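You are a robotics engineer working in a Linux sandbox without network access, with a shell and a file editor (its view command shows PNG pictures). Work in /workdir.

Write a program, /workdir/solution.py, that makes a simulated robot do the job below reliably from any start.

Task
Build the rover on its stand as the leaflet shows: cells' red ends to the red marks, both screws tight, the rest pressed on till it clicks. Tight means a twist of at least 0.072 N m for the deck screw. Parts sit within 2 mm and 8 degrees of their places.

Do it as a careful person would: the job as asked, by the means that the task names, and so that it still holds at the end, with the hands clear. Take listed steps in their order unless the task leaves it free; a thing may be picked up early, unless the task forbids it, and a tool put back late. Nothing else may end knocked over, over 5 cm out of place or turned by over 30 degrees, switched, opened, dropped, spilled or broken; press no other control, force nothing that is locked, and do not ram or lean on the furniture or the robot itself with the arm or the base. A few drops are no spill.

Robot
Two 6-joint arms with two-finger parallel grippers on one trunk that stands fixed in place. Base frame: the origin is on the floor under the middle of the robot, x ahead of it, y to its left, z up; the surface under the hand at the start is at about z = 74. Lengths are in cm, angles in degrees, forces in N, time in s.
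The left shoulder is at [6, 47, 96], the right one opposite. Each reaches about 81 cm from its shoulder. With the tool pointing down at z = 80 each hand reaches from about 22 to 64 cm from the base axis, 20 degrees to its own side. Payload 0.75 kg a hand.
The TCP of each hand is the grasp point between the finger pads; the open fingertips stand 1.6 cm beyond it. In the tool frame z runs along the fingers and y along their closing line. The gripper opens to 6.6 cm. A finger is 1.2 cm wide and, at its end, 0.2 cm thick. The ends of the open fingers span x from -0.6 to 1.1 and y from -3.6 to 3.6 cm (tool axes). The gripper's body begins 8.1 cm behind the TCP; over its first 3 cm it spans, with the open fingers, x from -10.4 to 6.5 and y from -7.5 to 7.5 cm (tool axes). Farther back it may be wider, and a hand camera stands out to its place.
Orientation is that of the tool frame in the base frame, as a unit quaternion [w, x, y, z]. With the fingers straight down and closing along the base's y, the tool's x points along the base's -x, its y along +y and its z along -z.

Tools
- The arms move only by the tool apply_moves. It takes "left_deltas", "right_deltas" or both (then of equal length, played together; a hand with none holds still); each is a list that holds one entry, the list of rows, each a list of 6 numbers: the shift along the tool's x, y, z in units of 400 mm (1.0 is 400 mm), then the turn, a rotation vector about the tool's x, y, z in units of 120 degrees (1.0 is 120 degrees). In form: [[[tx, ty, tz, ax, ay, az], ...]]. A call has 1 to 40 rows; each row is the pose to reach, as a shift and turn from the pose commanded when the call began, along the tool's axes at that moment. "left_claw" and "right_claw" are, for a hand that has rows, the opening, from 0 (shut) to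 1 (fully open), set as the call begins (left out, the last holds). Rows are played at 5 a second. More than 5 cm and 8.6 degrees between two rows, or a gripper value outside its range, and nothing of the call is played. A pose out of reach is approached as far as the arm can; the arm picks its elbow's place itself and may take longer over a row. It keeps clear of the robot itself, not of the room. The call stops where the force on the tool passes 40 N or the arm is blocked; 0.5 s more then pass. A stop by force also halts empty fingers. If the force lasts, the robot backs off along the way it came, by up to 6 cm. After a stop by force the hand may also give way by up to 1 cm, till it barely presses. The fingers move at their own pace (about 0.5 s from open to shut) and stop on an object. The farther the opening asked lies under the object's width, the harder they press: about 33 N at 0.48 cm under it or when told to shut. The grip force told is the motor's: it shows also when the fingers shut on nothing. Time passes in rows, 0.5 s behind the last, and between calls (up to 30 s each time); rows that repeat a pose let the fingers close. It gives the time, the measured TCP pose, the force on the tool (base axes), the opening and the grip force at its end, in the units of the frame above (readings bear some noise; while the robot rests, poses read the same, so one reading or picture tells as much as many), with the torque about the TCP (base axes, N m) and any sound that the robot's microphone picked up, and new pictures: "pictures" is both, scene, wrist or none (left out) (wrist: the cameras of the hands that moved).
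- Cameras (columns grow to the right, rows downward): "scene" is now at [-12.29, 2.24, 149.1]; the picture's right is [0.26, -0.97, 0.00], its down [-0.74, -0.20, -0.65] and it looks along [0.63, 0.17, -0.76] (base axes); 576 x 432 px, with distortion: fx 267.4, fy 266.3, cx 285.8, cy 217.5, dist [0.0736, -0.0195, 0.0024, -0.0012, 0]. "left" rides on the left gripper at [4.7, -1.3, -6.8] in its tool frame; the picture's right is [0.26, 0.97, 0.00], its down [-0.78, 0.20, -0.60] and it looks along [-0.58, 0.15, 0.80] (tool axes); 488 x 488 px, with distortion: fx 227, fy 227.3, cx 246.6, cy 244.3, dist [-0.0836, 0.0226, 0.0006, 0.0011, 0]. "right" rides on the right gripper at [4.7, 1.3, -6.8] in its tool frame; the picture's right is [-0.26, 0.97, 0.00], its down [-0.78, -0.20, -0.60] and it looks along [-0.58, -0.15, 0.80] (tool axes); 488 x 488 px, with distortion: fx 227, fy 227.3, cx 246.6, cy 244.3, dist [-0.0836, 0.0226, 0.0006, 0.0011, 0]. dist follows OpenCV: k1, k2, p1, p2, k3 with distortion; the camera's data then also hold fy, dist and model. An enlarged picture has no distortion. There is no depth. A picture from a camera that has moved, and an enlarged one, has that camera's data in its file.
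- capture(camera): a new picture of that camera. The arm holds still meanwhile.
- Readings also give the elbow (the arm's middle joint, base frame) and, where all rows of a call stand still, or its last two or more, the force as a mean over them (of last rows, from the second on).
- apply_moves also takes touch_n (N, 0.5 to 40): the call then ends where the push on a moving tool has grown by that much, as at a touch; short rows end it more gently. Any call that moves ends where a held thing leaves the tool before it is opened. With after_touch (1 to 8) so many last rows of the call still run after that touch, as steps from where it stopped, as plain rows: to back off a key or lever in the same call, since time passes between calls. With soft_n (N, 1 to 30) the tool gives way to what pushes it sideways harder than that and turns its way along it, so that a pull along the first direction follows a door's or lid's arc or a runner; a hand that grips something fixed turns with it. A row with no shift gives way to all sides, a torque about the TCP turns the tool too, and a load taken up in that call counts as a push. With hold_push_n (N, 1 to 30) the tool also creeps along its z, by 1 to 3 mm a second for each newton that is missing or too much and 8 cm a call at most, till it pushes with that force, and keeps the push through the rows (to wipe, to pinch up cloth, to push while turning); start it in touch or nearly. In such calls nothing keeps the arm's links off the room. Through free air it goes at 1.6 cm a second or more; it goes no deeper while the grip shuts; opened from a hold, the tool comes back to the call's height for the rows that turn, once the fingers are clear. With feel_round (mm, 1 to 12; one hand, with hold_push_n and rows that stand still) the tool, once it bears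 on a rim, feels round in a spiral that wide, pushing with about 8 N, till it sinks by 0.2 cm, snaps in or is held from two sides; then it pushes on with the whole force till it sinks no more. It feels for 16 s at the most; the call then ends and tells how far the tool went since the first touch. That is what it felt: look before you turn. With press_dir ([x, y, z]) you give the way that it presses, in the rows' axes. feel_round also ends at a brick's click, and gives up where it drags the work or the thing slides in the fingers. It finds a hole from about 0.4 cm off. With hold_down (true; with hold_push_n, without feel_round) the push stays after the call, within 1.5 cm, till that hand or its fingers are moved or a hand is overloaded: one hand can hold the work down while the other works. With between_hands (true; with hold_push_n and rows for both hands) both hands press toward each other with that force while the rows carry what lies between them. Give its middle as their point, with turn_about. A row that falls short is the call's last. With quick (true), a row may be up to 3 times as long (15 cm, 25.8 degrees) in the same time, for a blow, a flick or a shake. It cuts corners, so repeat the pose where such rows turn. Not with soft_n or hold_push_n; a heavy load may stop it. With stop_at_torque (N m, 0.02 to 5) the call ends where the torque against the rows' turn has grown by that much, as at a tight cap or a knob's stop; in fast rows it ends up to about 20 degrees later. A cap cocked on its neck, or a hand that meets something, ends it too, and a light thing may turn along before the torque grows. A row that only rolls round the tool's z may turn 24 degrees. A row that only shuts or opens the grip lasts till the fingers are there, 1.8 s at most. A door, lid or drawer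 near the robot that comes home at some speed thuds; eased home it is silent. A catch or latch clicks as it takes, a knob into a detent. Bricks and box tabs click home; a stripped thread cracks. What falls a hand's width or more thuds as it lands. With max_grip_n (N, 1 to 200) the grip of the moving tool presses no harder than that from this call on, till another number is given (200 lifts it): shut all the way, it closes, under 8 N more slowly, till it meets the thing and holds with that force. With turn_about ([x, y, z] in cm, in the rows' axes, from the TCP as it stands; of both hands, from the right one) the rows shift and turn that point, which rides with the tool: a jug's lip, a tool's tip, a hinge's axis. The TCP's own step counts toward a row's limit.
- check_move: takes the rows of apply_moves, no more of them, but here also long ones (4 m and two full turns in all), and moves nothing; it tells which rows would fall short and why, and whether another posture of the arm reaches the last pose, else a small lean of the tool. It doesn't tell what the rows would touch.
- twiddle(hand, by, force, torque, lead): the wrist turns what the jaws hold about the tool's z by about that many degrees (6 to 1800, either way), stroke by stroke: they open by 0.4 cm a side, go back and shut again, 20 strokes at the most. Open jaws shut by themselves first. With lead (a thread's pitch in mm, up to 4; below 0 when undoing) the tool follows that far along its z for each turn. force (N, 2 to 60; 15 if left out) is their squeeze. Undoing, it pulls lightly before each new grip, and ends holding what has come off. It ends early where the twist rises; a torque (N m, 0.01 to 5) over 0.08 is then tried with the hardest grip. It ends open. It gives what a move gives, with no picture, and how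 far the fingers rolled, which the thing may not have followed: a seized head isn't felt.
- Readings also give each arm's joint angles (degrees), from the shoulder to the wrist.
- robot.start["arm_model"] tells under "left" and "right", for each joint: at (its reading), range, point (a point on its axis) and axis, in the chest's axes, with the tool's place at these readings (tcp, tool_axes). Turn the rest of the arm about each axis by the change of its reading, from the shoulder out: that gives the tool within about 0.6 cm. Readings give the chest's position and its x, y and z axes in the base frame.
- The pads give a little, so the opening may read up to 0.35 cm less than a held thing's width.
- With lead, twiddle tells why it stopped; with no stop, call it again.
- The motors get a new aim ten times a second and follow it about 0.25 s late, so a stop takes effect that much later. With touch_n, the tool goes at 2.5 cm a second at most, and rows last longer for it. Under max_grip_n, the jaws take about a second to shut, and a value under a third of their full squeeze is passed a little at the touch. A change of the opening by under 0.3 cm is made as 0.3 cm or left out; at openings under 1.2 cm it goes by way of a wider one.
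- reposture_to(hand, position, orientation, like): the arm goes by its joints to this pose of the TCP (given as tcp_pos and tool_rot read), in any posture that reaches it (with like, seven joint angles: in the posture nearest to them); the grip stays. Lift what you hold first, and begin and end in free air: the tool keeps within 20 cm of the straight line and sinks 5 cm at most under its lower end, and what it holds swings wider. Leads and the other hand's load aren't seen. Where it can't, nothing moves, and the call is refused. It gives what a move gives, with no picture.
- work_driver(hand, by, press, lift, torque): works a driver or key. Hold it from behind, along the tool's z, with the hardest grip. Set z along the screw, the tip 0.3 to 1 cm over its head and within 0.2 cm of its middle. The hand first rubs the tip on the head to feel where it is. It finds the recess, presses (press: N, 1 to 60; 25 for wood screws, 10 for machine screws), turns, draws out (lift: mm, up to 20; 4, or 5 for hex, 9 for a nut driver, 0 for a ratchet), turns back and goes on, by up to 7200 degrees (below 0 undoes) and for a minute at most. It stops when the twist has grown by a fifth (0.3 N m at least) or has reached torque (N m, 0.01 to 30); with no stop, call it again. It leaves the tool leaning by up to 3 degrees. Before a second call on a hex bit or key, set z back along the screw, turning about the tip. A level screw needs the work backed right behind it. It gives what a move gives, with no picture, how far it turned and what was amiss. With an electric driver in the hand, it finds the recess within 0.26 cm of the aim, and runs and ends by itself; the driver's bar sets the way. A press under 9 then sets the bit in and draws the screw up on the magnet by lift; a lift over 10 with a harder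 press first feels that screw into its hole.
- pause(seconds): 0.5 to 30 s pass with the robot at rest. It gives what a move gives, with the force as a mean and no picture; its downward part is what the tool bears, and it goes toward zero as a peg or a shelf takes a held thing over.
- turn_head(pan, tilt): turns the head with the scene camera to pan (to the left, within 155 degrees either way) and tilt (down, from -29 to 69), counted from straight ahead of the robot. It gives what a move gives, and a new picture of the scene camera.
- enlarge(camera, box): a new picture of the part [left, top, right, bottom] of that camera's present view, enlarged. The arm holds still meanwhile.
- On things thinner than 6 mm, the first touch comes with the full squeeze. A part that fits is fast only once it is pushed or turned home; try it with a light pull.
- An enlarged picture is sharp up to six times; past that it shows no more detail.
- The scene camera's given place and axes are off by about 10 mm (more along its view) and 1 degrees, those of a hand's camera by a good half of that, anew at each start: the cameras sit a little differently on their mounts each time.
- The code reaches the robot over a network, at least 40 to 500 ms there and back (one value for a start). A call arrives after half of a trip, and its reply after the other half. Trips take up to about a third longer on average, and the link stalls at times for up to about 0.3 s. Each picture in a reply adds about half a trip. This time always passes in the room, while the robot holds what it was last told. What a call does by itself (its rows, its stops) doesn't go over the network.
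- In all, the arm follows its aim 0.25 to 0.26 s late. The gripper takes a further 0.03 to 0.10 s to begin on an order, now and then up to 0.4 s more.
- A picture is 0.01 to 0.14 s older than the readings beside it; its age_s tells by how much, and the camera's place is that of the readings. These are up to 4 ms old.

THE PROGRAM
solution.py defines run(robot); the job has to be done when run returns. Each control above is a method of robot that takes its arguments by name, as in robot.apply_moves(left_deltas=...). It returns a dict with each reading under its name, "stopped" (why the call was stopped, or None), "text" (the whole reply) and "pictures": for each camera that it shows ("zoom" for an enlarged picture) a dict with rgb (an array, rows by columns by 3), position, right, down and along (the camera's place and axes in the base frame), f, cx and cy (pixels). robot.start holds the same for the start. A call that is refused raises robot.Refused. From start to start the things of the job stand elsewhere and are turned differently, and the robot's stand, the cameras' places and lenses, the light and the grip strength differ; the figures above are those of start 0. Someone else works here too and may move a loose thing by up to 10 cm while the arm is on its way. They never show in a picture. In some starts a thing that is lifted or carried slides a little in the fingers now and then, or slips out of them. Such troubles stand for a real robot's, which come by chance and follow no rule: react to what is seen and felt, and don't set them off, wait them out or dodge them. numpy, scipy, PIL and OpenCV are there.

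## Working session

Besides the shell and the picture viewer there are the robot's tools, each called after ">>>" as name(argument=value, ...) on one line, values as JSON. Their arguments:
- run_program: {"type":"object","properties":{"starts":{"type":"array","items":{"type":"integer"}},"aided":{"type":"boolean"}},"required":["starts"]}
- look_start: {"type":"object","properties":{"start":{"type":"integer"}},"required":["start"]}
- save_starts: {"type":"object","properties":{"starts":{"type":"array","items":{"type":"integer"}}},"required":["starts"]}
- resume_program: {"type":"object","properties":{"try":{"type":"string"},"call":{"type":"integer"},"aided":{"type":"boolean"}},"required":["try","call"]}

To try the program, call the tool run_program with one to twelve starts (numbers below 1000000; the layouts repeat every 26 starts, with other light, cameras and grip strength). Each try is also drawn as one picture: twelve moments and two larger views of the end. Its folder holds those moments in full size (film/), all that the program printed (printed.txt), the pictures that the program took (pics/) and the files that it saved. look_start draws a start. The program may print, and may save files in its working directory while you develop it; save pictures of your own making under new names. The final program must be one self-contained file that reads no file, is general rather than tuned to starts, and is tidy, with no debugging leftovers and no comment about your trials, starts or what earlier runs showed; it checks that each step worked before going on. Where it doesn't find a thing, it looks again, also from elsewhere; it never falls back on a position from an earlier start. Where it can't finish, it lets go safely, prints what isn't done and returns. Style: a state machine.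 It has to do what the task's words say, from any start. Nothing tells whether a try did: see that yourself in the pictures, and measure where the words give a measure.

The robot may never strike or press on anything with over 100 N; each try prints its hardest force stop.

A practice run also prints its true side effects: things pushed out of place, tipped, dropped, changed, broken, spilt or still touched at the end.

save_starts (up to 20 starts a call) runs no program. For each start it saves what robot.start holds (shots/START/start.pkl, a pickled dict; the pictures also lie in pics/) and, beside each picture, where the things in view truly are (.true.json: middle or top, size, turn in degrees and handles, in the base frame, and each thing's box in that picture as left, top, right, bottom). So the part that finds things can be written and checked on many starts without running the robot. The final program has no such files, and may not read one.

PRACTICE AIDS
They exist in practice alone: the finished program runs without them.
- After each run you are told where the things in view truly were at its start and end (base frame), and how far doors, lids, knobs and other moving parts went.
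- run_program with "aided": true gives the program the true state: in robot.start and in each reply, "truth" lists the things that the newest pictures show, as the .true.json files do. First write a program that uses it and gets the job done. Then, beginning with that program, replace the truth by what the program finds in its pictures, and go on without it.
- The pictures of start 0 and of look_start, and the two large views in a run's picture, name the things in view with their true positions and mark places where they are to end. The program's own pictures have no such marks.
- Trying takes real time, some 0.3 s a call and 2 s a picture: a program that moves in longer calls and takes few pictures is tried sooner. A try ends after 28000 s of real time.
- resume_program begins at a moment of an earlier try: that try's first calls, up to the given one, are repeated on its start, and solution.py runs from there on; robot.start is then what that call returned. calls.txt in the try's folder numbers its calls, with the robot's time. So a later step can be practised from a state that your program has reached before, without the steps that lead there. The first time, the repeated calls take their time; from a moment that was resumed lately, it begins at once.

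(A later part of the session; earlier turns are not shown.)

View /workdir/v/a.png

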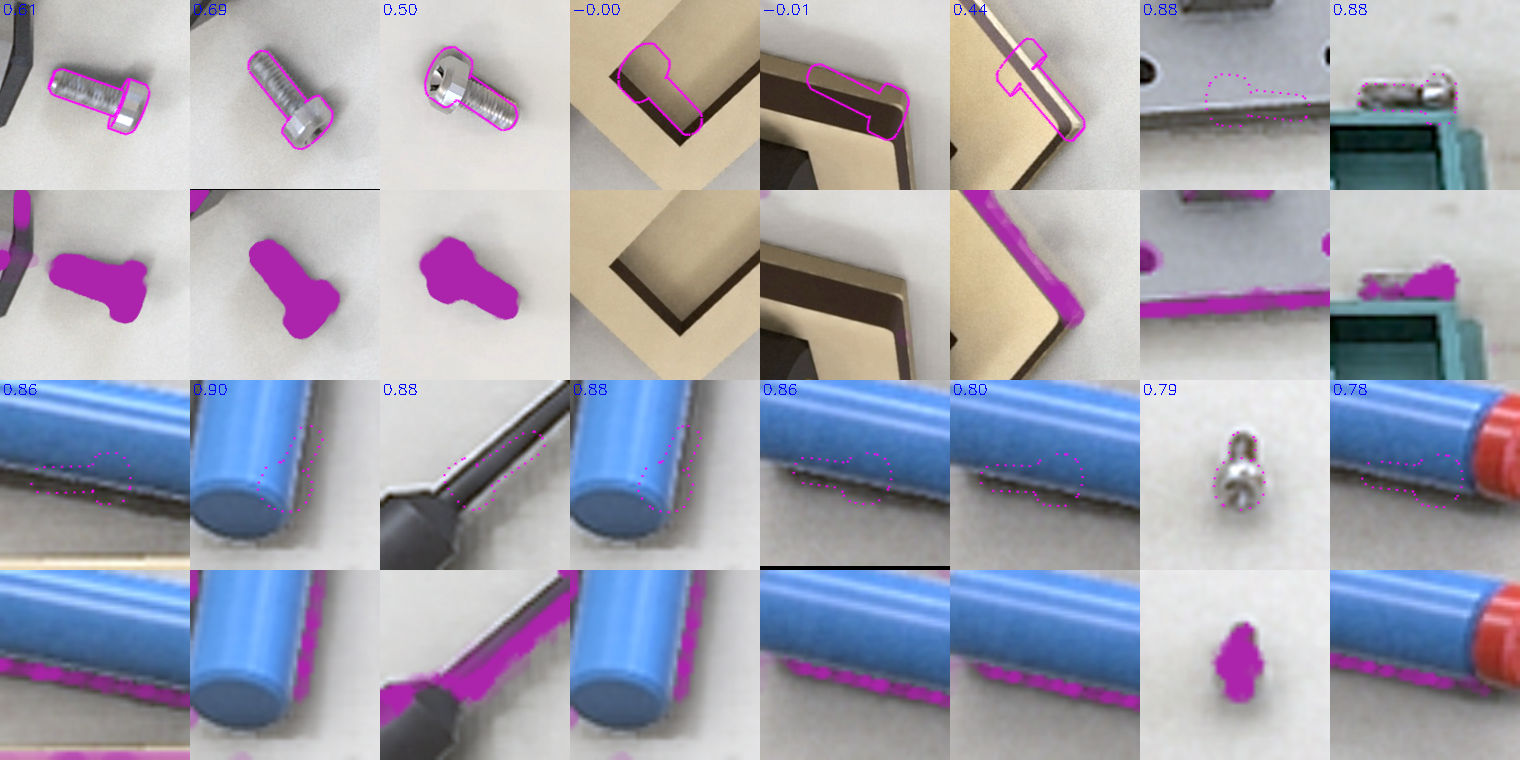

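```bash
cd /workdir && ls && wc -l src/* dev/* && cat src/a_core.py src/b_geom.py
```

```text
dev
mont.py
pics
runs
shots
solution.py
src
start0
v
   171 src/a_core.py
   157 src/b_geom.py
   191 src/c_shapes.py
   368 src/d_vision.py
   260 src/e_arm.py
   321 src/f_bench.py
   248 src/g_plan.py
   178 src/h_job.py
    15 dev/antenna.pkl
     1 dev/bumper.pkl
    34 dev/bundle.py
    12 dev/cell.pkl
     2 dev/chassis.pkl
    62 dev/chassis2.pkl
     0 dev/clip.pkl
     3 dev/controller.pkl
   130 dev/core.py
     4 dev/d.py
    27 dev/deck.pkl
     2 dev/dome.pkl
    26 dev/e1.py
    32 dev/e2.py
    24 dev/e3.py
    15 dev/e4.py
    37 dev/e5.py
    19 dev/e6.py
    16 dev/e7.py
    21 dev/e8.py
    10 dev/finger.pkl
   117 dev/geom.py
    51 dev/hook.py
    11 dev/k.py
     8 dev/k2.py
    11 dev/lg.py
    28 dev/m_chassis.py
    15 dev/m_driver.py
    42 dev/m_finger.py
    25 dev/m_finger2.py
    66 dev/m_parts.py
    30 dev/m_parts2.py
    16 dev/m_stand.py
     9 dev/m_stand2.py
     3 dev/mk.sh
     2 dev/motor.pkl
     5 dev/mt.py
     3 dev/n.sh
     7 dev/o.py
    16 dev/rf.py
    42 dev/s.py
     0 dev/screw.pkl
   113 dev/shapes.py
     1 dev/shield.pkl
    16 dev/sonar.pkl
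    15 dev/t1.py
    18 dev/t10.py
    23 dev/t11.py
     9 dev/t2.py
    26 dev/t3.py
    13 dev/t4.py
    16 dev/t5.py
    22 dev/t6.py
    35 dev/t7.py
    26 dev/t8.py
    13 dev/t9.py
    93 dev/vis0.py
     2 dev/wheel.pkl
    55 dev/x0.py
    50 dev/x1.py
  3439 total
import functools
import heapq
import itertools

import cv2
import numpy as np
from numpy.lib.stride_tricks import sliding_window_view
from scipy import ndimage
from scipy.spatial import ConvexHull
from scipy.spatial.transform import Rotation

# Lengths are in cm, angles in degrees, poses are 4 x 4 matrices.

HANDS = ("left", "right")
EX, EY, EZ = np.eye(3)


def pose(rot=None, at=(0, 0, 0)):
    out = np.eye(4)
    if rot is not None:
        out[:3, :3] = rot
    out[:3, 3] = at
    return out


def turn(x, y, z):
    """The rotation matrix of a rotation vector."""
    return cv2.Rodrigues(np.radians([x, y, z]))[0]


def rotvec(rot):
    return Rotation.from_matrix(rot[:3, :3]).as_rotvec(degrees=True)


def shift(x, y, z):
    return pose(None, (x, y, z))


def spin(x, y, z):
    return pose(turn(x, y, z))


def inv(t):
    return pose(t[:3, :3].T, -t[:3, :3].T @ t[:3, 3])


def apply(t, points):
    return np.asarray(points, float) @ t[:3, :3].T + t[:3, 3]


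def unit(v):
    v = np.asarray(v, float)
    return v / np.maximum(np.linalg.norm(v, axis=-1, keepdims=True), 1e-12)


def norm(v):
    return float(np.linalg.norm(v))


def exp6(v):
    """The pose of a step: three shifts, then a rotation vector."""
    return pose(turn(*v[3:6]), v[:3])


def log6(t):
    return np.r_[t[:3, 3], rotvec(t)]


def nudged(t, point, step):
    """The pose after a step in the outer frame's axes, turned about a point."""
    return shift(*(point + step[:3])) @ spin(*step[3:]) @ shift(*-point) @ t


def step_to(a, b, point):
    """The step from pose a to pose b, as seen at a point that is given in their own frame."""
    return np.r_[apply(b, point) - apply(a, point), rotvec(b[:3, :3] @ a[:3, :3].T)]


def between(a, b, count):
    """So many poses on the straight way from one pose to another, both included."""
    step = log6(inv(a) @ b)
    return np.array([a @ exp6(step * share) for share in np.linspace(0, 1, count)])


def angle_between(a, b):
    return float(np.degrees(np.arccos(np.clip(unit(a) @ unit(b), -1, 1))))


# ---------------------------------------------------------------- kinematics

SHOULDER = {"left": np.array([6.0, 47.0, 96.0]), "right": np.array([6.0, -47.0, 96.0])}
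MIRROR = {"left": np.array([-1.0, 1, 1, -1, 1, -1]), "right": np.ones(6)}
UPPER_ARM, FOREARM, HAND_LENGTH = np.array([5.955, 0, 30.0]), 30.0, 19.97
JOINT_LOW = np.array([-170.0, -100, 16, -165, 13, -170])
JOINT_HIGH = np.array([170.0, 68, 172, 165, 123, 170])


def axis_turns(axis, degrees):
    """Rotation matrices about y (axis 1) or z (axis 2) for an array of angles."""
    c, s = np.cos(np.radians(degrees)), np.sin(np.radians(degrees))
    i, j = (axis + 1) % 3, (axis + 2) % 3
    out = np.zeros(c.shape + (3, 3))
    out[..., axis, axis] = 1
    out[..., i, i] = out[..., j, j] = c
    out[..., j, i], out[..., i, j] = s, -s
    return out


def links(hand, joints):
    """Elbow, wrist, the forearm's axes and the tool's pose for joint angles (..., 6)."""
    q = np.asarray(joints, float) * MIRROR[hand]
    upper = axis_turns(2, q[..., 0]) @ axis_turns(1, q[..., 1])
    elbow = SHOULDER[hand] + upper @ UPPER_ARM
    fore = upper @ axis_turns(1, q[..., 2]) @ axis_turns(2, q[..., 3])
    wrist = elbow + fore[..., 2] * FOREARM
    tool = np.zeros(q.shape[:-1] + (4, 4))
    tool[..., :3, :3] = fore @ axis_turns(1, q[..., 4]) @ axis_turns(2, q[..., 5])
    tool[..., :3, 3] = wrist + tool[..., :3, 2] * HAND_LENGTH
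    tool[..., 3, 3] = 1
    return elbow, wrist, fore, tool


def forward(hand, joints):
    return links(hand, joints)[3]


def inverse(hand, tool):
    """Joint angles (..., 6) for tool poses; NaN where the arm is too short."""
    rot = tool[..., :3, :3]
    w = tool[..., :3, 3] - rot[..., 2] * HAND_LENGTH - SHOULDER[hand]
    radius, upper = np.hypot(w[..., 0], w[..., 1]), norm(UPPER_ARM)
    cos = (radius ** 2 + w[..., 2] ** 2 - upper ** 2 - FOREARM ** 2) / (2 * upper * FOREARM)
    bend = np.arccos(np.where(abs(cos) <= 1, cos, np.nan))
    lean = np.arctan2(radius, w[..., 2]) - np.arctan2(FOREARM * np.sin(bend), upper + FOREARM * np.cos(bend))
    waist, kink = np.arctan2(w[..., 1], w[..., 0]), np.arctan2(UPPER_ARM[0], UPPER_ARM[2])
    fore = axis_turns(2, np.degrees(waist)) @ axis_turns(1, np.degrees(lean + bend))
    m = np.swapaxes(fore, -1, -2) @ rot
    q = [waist, lean - kink, bend + kink, np.arctan2(m[..., 1, 2], m[..., 0, 2]),
         np.arccos(np.clip(m[..., 2, 2], -1, 1)), np.arctan2(m[..., 2, 1], -m[..., 2, 0])]
    return np.degrees(np.stack(q, -1)) * MIRROR[hand]


def joint_margin(joints):
    """Degrees to the nearest joint limit; negative outside the limits or out of reach."""
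    return np.nan_to_num(np.minimum(joints - JOINT_LOW, JOINT_HIGH - joints), nan=-99.0).min(-1)


def joint_torques(hand, joints, point, force):
    """The torques (N m) with which the joints give a force (N) at a point of the tool's frame."""
    elbow, wrist, fore, tool = links(hand, joints)
    waist = np.radians(joints[..., 0] * MIRROR[hand][0])
    across = np.stack([-np.sin(waist), np.cos(waist), 0 * waist], -1)
    at = tool[..., :3, :3] @ point + tool[..., :3, 3]
    axes = (EZ, across, across, fore[..., 2], fore[..., 1], tool[..., :3, 2])
    pivots = (SHOULDER[hand], SHOULDER[hand], elbow, wrist, wrist, wrist)
    return np.stack([(a * np.cross(at - p, force)).sum(-1) for a, p in zip(axes, pivots)], -1) * MIRROR[hand] / 100


def rates(function, values, point, indices=None):
    """How a pose, seen at one of its points, steps with each of the values that it depends on."""
    now, out = function(values), np.zeros((6, len(values)))
    for k in range(len(values)) if indices is None else indices:
        out[:, k] = step_to(now, function(values + 0.01 * (np.arange(len(values)) == k)), point) / 0.01
    return out


def path_lengths(poses, shift_unit, turn_unit):
    """The lengths of the steps between poses, counted in the larger of their shifts and turns."""
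    shifts = np.linalg.norm(np.diff(poses[:, :3, 3], axis=0), axis=1)
    cos = (np.einsum("nij,nij->n", poses[1:, :3, :3], poses[:-1, :3, :3]) - 1) / 2
    return np.maximum(shifts / shift_unit, np.degrees(np.arccos(np.clip(cos, -1, 1))) / turn_unit)


# ---------------------------------------------------------------- solids

COLOURS = ("table", "black", "grey", "steel", "teal", "yellow", "orange", "red", "green", "sky", "navy", "wood", "shiny",
           "glitter")
TO_X, TO_Y = spin(0, 90, 0), spin(-90, 0, 0)  # these turn a solid's z axis into x and into y


def solid(points, colour, crease=50.0):
    """A convex solid in a list of its own. Edges flatter than the crease show only as outlines."""
    return [(np.array(points, float), colour, crease)]


def box(xs, ys, zs, colour, bevel=0.0):
    corners = np.array(list(itertools.product(xs, ys, zs)), float)
    if not bevel:
        return solid(corners, colour)
    inward = bevel * np.sign(corners.mean(0) - corners)
    return solid(np.vstack([corners + inward * (1 - axis) for axis in np.eye(3)]), colour)


def prism(outline, zs, colour):
    return solid([(x, y, z) for z in zs for x, y in outline], colour)


def lathe(profile, colour, at=(0, 0), sides=24):
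    """A round solid about z from (radius, z) pairs."""
    a = np.arange(sides) * 2 * np.pi / sides
    grow = 2 / (1 + np.cos(np.pi / sides))
    return solid(np.vstack([np.c_[at[0] + grow * r * np.cos(a), at[1] + grow * r * np.sin(a), np.full(sides, z)]
                            for r, z in profile]), colour)


def rod(radius, zs, colour, at=(0, 0), sides=16):
    return lathe([(radius, z) for z in zs], colour, at, sides)


def spot(radius, z, colour, at=(0, 0)):
    """A round mark, or the mouth of a hole."""
    return rod(radius, (z - 0.003, z + 0.003), colour, at)


def rounded(half_x, half_y, radius):
    """The outline of a rectangle with round corners."""
    a = np.radians([90 * k + step for k in range(4) for step in (0, 30, 60, 90)])
    signs = np.repeat([(1, 1), (-1, 1), (-1, -1), (1, -1)], 4, axis=0)
    return signs * [half_x - radius, half_y - radius] + radius * np.c_[np.cos(a), np.sin(a)]


def moved(t, solids):
    return [(apply(t, points), colour, crease) for points, colour, crease in solids]


def mirrored(solids, axis):
    """The solids and their mirror images."""
    return solids + moved(pose(np.diag(1 - 2 * np.eye(3)[axis])), solids)


def frame(centre, half_x, half_y, wall, height, colour):
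    """Four walls round a pocket."""
    walls = mirrored(box((half_x, half_x + wall), (-half_y - wall, half_y + wall), (0, height), colour), 0)
    walls += mirrored(box((-half_x, half_x), (half_y, half_y + wall), (0, height), colour), 1)
    return moved(shift(*centre, 0), walls)


class Shape:
    """A rigid thing of convex solids, with its faces and edges."""

    def __init__(self, solids):
        self.points = np.vstack([s[0] for s in solids])
        self.starts = np.cumsum([0] + [len(s[0]) for s in solids])[:-1]
        self.colours = np.array([COLOURS.index(s[1]) for s in solids])
        self.bounds = np.array([(s[0].min(0), s[0].max(0)) for s in solids])
        self.low, self.high = self.points.min(0), self.points.max(0)
        self.centre, self.radius = (self.low + self.high) / 2, norm(self.high - self.low) / 2
        self.planes, ends, normals, sharp = [], [], [], []
        for start, (points, _, crease) in zip(self.starts, solids):
            hull = ConvexHull(points)
            self.planes.append(np.unique(hull.equations.round(6) + 0.0, axis=0))
            face, corner = np.nonzero(hull.neighbors > np.arange(len(hull.neighbors))[:, None])
            pair = hull.equations[np.c_[face, hull.neighbors[face, corner]], :3]
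            cos = (pair[:, 0] * pair[:, 1]).sum(1)
            real = cos < 0.9999
            ends.append(start + hull.simplices[face[:, None], (corner[:, None] + [1, 2]) % 3][real])
            normals.append(pair[real])
            sharp.append(cos[real] < np.cos(np.radians(crease)))
        self.ends, self.normals, self.sharp = np.vstack(ends), np.vstack(normals), np.concatenate(sharp)

    def hull(self):
        """A few dozen points that are spread over the shape's edges."""
        a, b = self.points[self.ends[:, 0]], self.points[self.ends[:, 1]]
        points = np.vstack([a + (b - a) * share for share in np.linspace(0, 1, 9)])
        chosen, far = [], np.linalg.norm(points - self.centre, axis=1)
        for _ in range(48):
            chosen.append(points[far.argmax()])
            far = np.minimum(far, np.linalg.norm(points - chosen[-1], axis=1))
        return np.array(chosen)

    def field(self):
        """The signed distance on a grid round the shape: its origin, its pitch and its values."""
        pitch = np.maximum((self.high - self.low) / 130, 0.1)
        origin, reach = self.low - 0.8, 3.0 if self.radius < 10 else 8.0
        values = np.full(np.ceil((self.high - self.low + 1.6) / pitch).astype(int) + 1, reach, np.float32)
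        for (low, high), planes in zip(self.bounds, self.planes):
            first = np.maximum((low - reach - origin) / pitch, 0).astype(int)
            last = np.minimum((high + reach - origin) / pitch + 2, values.shape).astype(int)
            axes = np.ix_(*[np.float32(origin[k] + pitch[k] * np.arange(first[k], last[k])) for k in range(3)])
            out = np.sqrt(sum(np.maximum(np.maximum(np.float32(low[k]) - a, a - np.float32(high[k])), 0) ** 2
                              for k, a in enumerate(axes)))
            out[out == 0] = -reach
            for a, b, c, d in planes.astype(np.float32):
                np.maximum(out, a * axes[0] + b * axes[1] + d + c * axes[2], out=out)
            block = values[tuple(map(slice, first, last))]
            np.minimum(block, out, out=block)
        return origin, pitch, values

    def distance(self, points):
        """The signed distance of points (n, 3) from the shape, or a little less."""
        origin, pitch, values = self.field
        within = np.clip(points, self.low - 0.8, self.high + 0.8)
        near = ndimage.map_coordinates(values, ((within - origin) / pitch).T, order=1, mode="nearest")
        beyond = np.linalg.norm(points - within, axis=1)
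        boxed = np.linalg.norm(points - np.clip(points, self.low, self.high), axis=1)
        return np.where(beyond > 0, np.maximum(np.hypot(near, beyond), boxed), near)


def cast(things, rays):
    """What rays (x, y, 1) from a camera meet among (shape, pose in the camera's frame) pairs.

    Gives the inverse depth, the index of the thing (-1 for none), its colour and its normal."""
    count = len(rays)
    near, which, colour, normal = np.zeros(count), np.full(count, -1), np.full(count, -1), np.zeros((count, 3))
    rx, ry = rays[:, 0].copy(), rays[:, 1].copy()
    left, right, top, bottom = rx.min(), rx.max(), ry.min(), ry.max()
    for index, (shape, t) in enumerate(things):
        p = apply(t, shape.points)
        flat = p[:, :2] / np.maximum(p[:, 2:], 0.05)
        low, high = np.minimum.reduceat(flat, shape.starts), np.maximum.reduceat(flat, shape.starts)
        eye = inv(t)[:3, 3]
        for k in np.nonzero((high[:, 0] > left) & (low[:, 0] < right) & (high[:, 1] > top) & (low[:, 1] < bottom))[0]:
            some = np.nonzero((rx > low[k, 0]) & (rx < high[k, 0]) & (ry > low[k, 1]) & (ry < high[k, 1]))[0]
            planes = shape.planes[k]
            side = planes[:, :3] @ eye + planes[:, 3] + 1e-9
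            front = side > 0
            if not len(some) or not front.any():
                continue
            n = planes[:, :3] @ t[:3, :3].T
            w = rays[some] @ (n / -side[:, None]).T
            entry = w[:, front]
            face, depth = entry.argmin(1), entry.min(1)
            hit = (depth > w[:, ~front].max(1, initial=0.0)) & (depth > near[some])
            some = some[hit]
            near[some], which[some], colour[some], normal[some] = depth[hit], index, shape.colours[k], n[front][face[hit]]
    return near, which, colour, normal
```

```bash
cd /workdir && cat src/c_shapes.py
```

```text
# ---------------------------------------------------------------- the kit
# The rover's frame: x to the right, y to its rear, z up from the chassis plate's top.
# Each part's frame is parallel to it when the part is fitted (the left motor, wheel and cell are turned).

TABLE_TOP, PLATE_HEIGHT, DECK_TOP = 74.0, 2.8, 4.0
SCREW_HOLES = ((-1.8, -6.2), (1.1, 6.7))


def peg(radius, zs, colour, at):
    return lathe([(radius, zs[0]), (radius, zs[1] - 0.12), (radius - 0.1, zs[1])], colour, at, 12)


def chassis_solids():
    side = frame((3.6, 3.975), 0.957, 3.165, 0.305, 0.745, "teal") + peg(0.295, (0, 0.9), "teal", (4.2, -6.4))
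    for x, y in itertools.product((2.17, 5.03), (1.42, 2.98)):
        side += box((x - 0.165, x + 0.165), (y - 0.1, y + 0.1), (0, 0.58), "teal")
    out = prism(rounded(5.39, 7.49, 0.15) + [0, 0.29], (-0.3, 0), "teal") + mirrored(side, 0)
    for sign, y in ((-1, -1.0), (1, -4.1)):
        out += frame((0, y), 3.343, 0.946, 0.256, 0.795, "black")
        out += box((sign * 3.7, sign * 5.2), (y - 0.7, y + 0.7), (0, 0.01), "red")
    for x, y in SCREW_HOLES:
        out += mirrored(box((x - 0.545, x + 0.545), (y - 0.545, y + 0.545), (0, 3.2), "teal"), 0)
        out += spot(0.422, 3.2, "yellow", (x, y)) + spot(0.228, 3.203, "black", (x, y))
        out += peg(0.25, (3.2, 4.0), "teal", (-x, y))
    return out


def motor_solids():
    def can(radius, flat, ys, colour):
        a = np.linspace(-1, 1, 7) * np.arcsin(flat / radius)
        return solid([(radius * np.sin(k), y, s * radius * np.cos(k)) for y in ys for k in a for s in (1, -1)], colour, 30)

    return (box((-0.935, 0.935), (-0.635, 3.08), (-1.125, 1.125), "yellow", 0.155)
            + can(1.12, 0.91, (-2.74, -0.635), "shiny") + can(1.02, 0.75, (-3.08, -2.74), "black")
            + moved(shift(0, 1.975, 0) @ TO_X, peg(0.27, (0.935, 2.32), "table", (0, 0))))


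def clip_solids():
    leg = solid([(x, s * y, z) for x in (1.29, 1.7) for s in (1, -1) for y, z in ((0.5, 0), (0.6, 0.2), (0.6, 2.28))],
                "orange")
    return box((-1.7, 1.7), (-0.6, 0.6), (2.28, 2.7), "orange", 0.08) + mirrored(leg, 0)


def cell_solids():
    def drum(z0, z1, colour):
        return lathe([(0.805, z0), (0.925, z0 + 0.12), (0.925, z1 - 0.12), (0.805, z1)], colour)

    return moved(TO_X, drum(-3.24, 2.48, "sky") + drum(2.48, 3.24, "red") + spot(0.4, 3.26, "shiny"))


def bumper_solids():
    block = box((3.5, 4.9), (-1.1, 0.7), (0, 1.25), "black", 0.04) + spot(0.32, 1.25, "black", (4.2, 0))
    return box((-5.37, 5.37), (-1.585, -0.96), (0, 1.6), "black", 0.15) + mirrored(block, 0)


def deck_solids():
    out = prism(rounded(2.895, 7.3, 0.42) + [0, 0.3], (-0.8, 0), "grey") + peg(0.25, (0, 0.8), "grey", (0, 4.74))
    for hole in SCREW_HOLES:
        out += mirrored(spot(0.262, 0, "black", hole), 0)
    for x, colour in ((2.0, "red"), (-2.0, "green")):
        out += spot(0.795, 0, colour, (x, -3.1)) + peg(0.24, (0, 0.7), "grey", (x, -3.1))
    for half, y, top in ((0.59, 2.7, 0.6), (0.59, -1.3, 0.6), (0.79, -5.08, 0.7)):
        out += box((-half, half), (y - 0.15, y + 0.15), (0, top), "grey", 0.05)
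    return out


def screw_solids():
    return (lathe([(0.45, 0), (0.45, 0.33), (0.38, 0.41)], "glitter", sides=16)
            + lathe([(0.15, -1.27), (0.23, -1.17), (0.23, 0)], "glitter", sides=12))


def controller_solids():
    return (box((-1.9, 1.9), (-2.8, 2.8), (0, 1.0), "black") + box((-1.87, 1.87), (-2.77, 2.77), (1.0, 1.04), "navy")
            + box((-0.47, 0.47), (2.08, 2.85), (1.04, 1.42), "shiny")
            + box((-0.51, 0.51), (-0.6, 0.42), (1.04, 1.17), "black"))


def shield_solids():
    return (mirrored(box((1.155, 1.7), (-1.71, 1.71), (0, 0.85), "black"), 0)
            + box((-1.7, 1.7), (-1.76, 1.76), (0.85, 0.97), "red")
            + mirrored(box((-1.0, 1.0), (1.0, 1.71), (0.97, 1.7), "green", 0.07), 1)
            + box((-0.7, 0.7), (-0.7, 0.7), (0.97, 1.8), "black", 0.07))


def sonar_solids():
    eye = moved(shift(1.31, 0, 2.12) @ TO_Y, rod(0.8, (-0.73, -0.02), "shiny"))
    return (box((-1.39, 1.39), (-0.59, 0.59), (0, 1.05), "orange") + box((-0.85, 0.85), (-0.2, 0.2), (-0.003, 0), "black")
            + box((-2.25, 2.25), (-0.02, 0.29), (1.05, 3.12), "navy") + mirrored(eye, 0))


def dome_solids(colour):
    return lathe([(0.65, 0), (0.65, 1.48), (0.51, 2.0)], colour)


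def antenna_solids():
    return (lathe([(0.785, 0), (0.785, 1.6), (0.287, 2.215)], "black")
            + lathe([(0.287, 2.215), (0.216, 5.8), (0.09, 6.0)], "black", sides=12))


def wheel_solids():
    tyre = lathe([(2.43, 0), (2.6, 0.17), (2.6, 1.69), (2.43, 1.86)], "black", sides=40)
    return moved(TO_X, tyre + rod(0.605, (-0.52, 0), "yellow") + spot(0.28, -0.52, "black")
                 + rod(1.79, (1.86, 1.88), "yellow", sides=32) + spot(0.49, 1.88, "grey"))


def driver_solids():
    """The electric driver, from the tip of its bit."""
    return (lathe([(0.05, 0), (0.29, 0.5), (0.29, 7.0)], "shiny", sides=12) + rod(1.43, (7.0, 8.75), "black")
            + box((-2.09, 2.09), (-2.09, 2.09), (8.75, 19.8), "red", 0.47)
            + mirrored(box((2.0, 2.11), (-1.32, 1.32), (10.2, 16.7), "black"), 0)
            + box((-0.39, 0.39), (-3.1, 0), (7.5, 8.3), "red"))


def stand_solids():
    cheek = box((5.45, 5.85), (-0.8, 0.8), (-2.8, 0), "steel")
    return (box((-4.93, 4.93), (-8.07, 8.77), (-3, -2.75), "steel") + box((-4, 4), (-5.5, 2.5), (-2.75, -0.3), "black")
            + mirrored(moved(shift(0, -3.7, 0), cheek) + moved(shift(0, 0.5, 0), cheek), 0)
            + box((-1, 1), (-7.68, -7.28), (-2.8, 0), "steel") + box((-1, 1), (7.9, 8.3), (-2.8, 0), "steel"))


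def leaflet_solids():
    """The board with the leaflet's grid and its darkest pictures, from the middle of its front edge."""
    def printed(outline, colour):
        return prism(outline, (0, 0.02), colour)

    out = box((-21, 21), (0, 29.7), (-0.5, 0), "table") + box((-21, 21), (-0.3, 0), (-0.5, 0), "black")
    for y in (0.8, 9.5, 18.1, 26.8):
        out += box((-20, 20), (y - 0.04, y + 0.04), (0, 0.02), "table")
    for x in (-20, -12, -4, 4, 12, 20):
        out += box((x - 0.04, x + 0.04), (9.5 if x > 0 else 0.8, 26.8), (0, 0.02), "table")
    out += printed([(-19.7, 20.9), (-16, 23.5), (-12.4, 21.2), (-15.7, 19)], "teal")
    out += printed([(5.7, 22.4), (7.1, 23.8), (10.2, 22.6), (9, 20.8)], "sky")
    return moved(shift(0, 0, 0.3) @ spin(60.5, 0, 0), out) + box((-21, 21), (1, 15), (0, 0.4), "table")


def finger_solids(opening):
    """The fingers in the frame of their tips: first their ends, then their roots."""
    def section(back, grow=0.0):
        return [(x, opening / 2 + y, -back) for x in (-0.5 - 0.365 * back - grow, 0.5 + 0.195 * back + grow)
                for y in (0.103 * back, 0.143 + 0.448 * back + grow)]

    root = solid(section(4.0, 0.05) + section(7.0, 0.2) + [(x, y, -9.7) for x, y, _ in section(5.5)], "black")
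    return mirrored(solid(section(0) + section(4.2), "black", 30), 1), mirrored(root, 1)


SOLIDS = {"chassis": chassis_solids(), "motor": motor_solids(), "clip": clip_solids(), "cell": cell_solids(),
          "bumper": bumper_solids(), "deck": deck_solids(), "screw": screw_solids(),
          "controller": controller_solids(), "shield": shield_solids(), "sonar": sonar_solids(),
          "red dome": dome_solids("red"), "green dome": dome_solids("green"), "antenna": antenna_solids(),
          "wheel": wheel_solids(), "driver": driver_solids(), "stand": stand_solids(), "leaflet": leaflet_solids(),
          "holder": box((-5.28, 5.28), (-3.5, 3.5), (0, 7.07), "wood") + spot(0.5, 7.07, "black"),
          "platform": box((-30, 14.5), (-75, 75), (74, 84), "black"), "turret": rod(7, (-12, -1), "black")}
IN_HOLDER = shift(0, 0, 3.0)
SOLIDS["driver in holder"] = SOLIDS["holder"] + moved(IN_HOLDER, SOLIDS["driver"])
SHAPES = {name: Shape(solids) for name, solids in SOLIDS.items()}


def resting(kind, down, raised=0.0):
    """The pose of a part that lies on the face nearest to a direction, with its centre over the origin."""
    shape = SHAPES[kind]
    faces = ConvexHull(shape.points).equations
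    face = faces[(faces[:, :3] @ unit(down)).argmax()]
    t = pose(Rotation.align_vectors([-EZ], [face[:3]])[0].as_matrix())
    return shift(*-apply(t, shape.centre)[:2], raised - face[3]) @ t


# For each kind of part: the colour to look for, and how it can lie. First come the ways in which the kit is laid out.
LOOKS = {"motor": ("yellow", [-EZ, EZ], [-EX]), "clip": ("orange", [EY], [-EZ, EZ, EX]), "cell": ("sky", [-EZ], []),
         "bumper": ("black", [-EZ], [(0, 0.2, 1), -EY, EY]), "deck": ("grey", [-EZ], []),
         "screw": ("glitter", [(0, 1, -0.2)], [EZ]), "controller": ("navy", [-EZ], [EZ, EX, -EX]),
         "shield": ("green", [-EZ], [EZ, EX]), "sonar": ("navy", [(0, -1, -0.08)], [-EZ, (0, 1, 0.15)]),
         "red dome": ("red", [EY], [-EZ]), "green dome": ("green", [EY], [-EZ]), "antenna": ("black", [EY], [-EZ]),
         "wheel": ("black", [-EZ], [EX, (-1, 0, -0.25)])}
TABLE_RESTS = {kind: [(resting(kind, down), 0.0 if k < len(usual) else 0.5) for k, down in enumerate(usual + rare)]
               for kind, (_, usual, rare) in LOOKS.items()}
PROPPED = {"wheel": [resting("wheel", -EZ, 0.4)], "deck": [resting("deck", -EZ, 1.2)]}
USUAL_RESTS = {kind: [t for t, risk in rests if not risk] + PROPPED.get(kind, []) for kind, rests in TABLE_RESTS.items()}
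RESTS = {kind: USUAL_RESTS[kind] + [t for t, risk in rests if risk] for kind, rests in TABLE_RESTS.items()}
KIT = {"deck": 1, "wheel": 2, "motor": 2, "cell": 2, "controller": 1, "sonar": 1, "shield": 1, "clip": 2, "red dome": 1,
       "green dome": 1, "bumper": 1, "antenna": 1, "screw": 2}


def laid(kind, t):
    """The pose nearest to a given one in which a part rests on the table."""
    middle = SHAPES[kind].centre
    x, y, z = apply(t, middle)
    rest = min(RESTS[kind], key=lambda r: angle_between(r[2, :3], t[2, :3]) + abs(apply(r, middle)[2] + TABLE_TOP - z))
    m = t[:3, :3] @ rest[:3, :3].T
    return shift(x, y, TABLE_TOP) @ spin(0, 0, np.degrees(np.arctan2(m[1, 0] - m[0, 1], m[0, 0] + m[1, 1]))) @ rest
```

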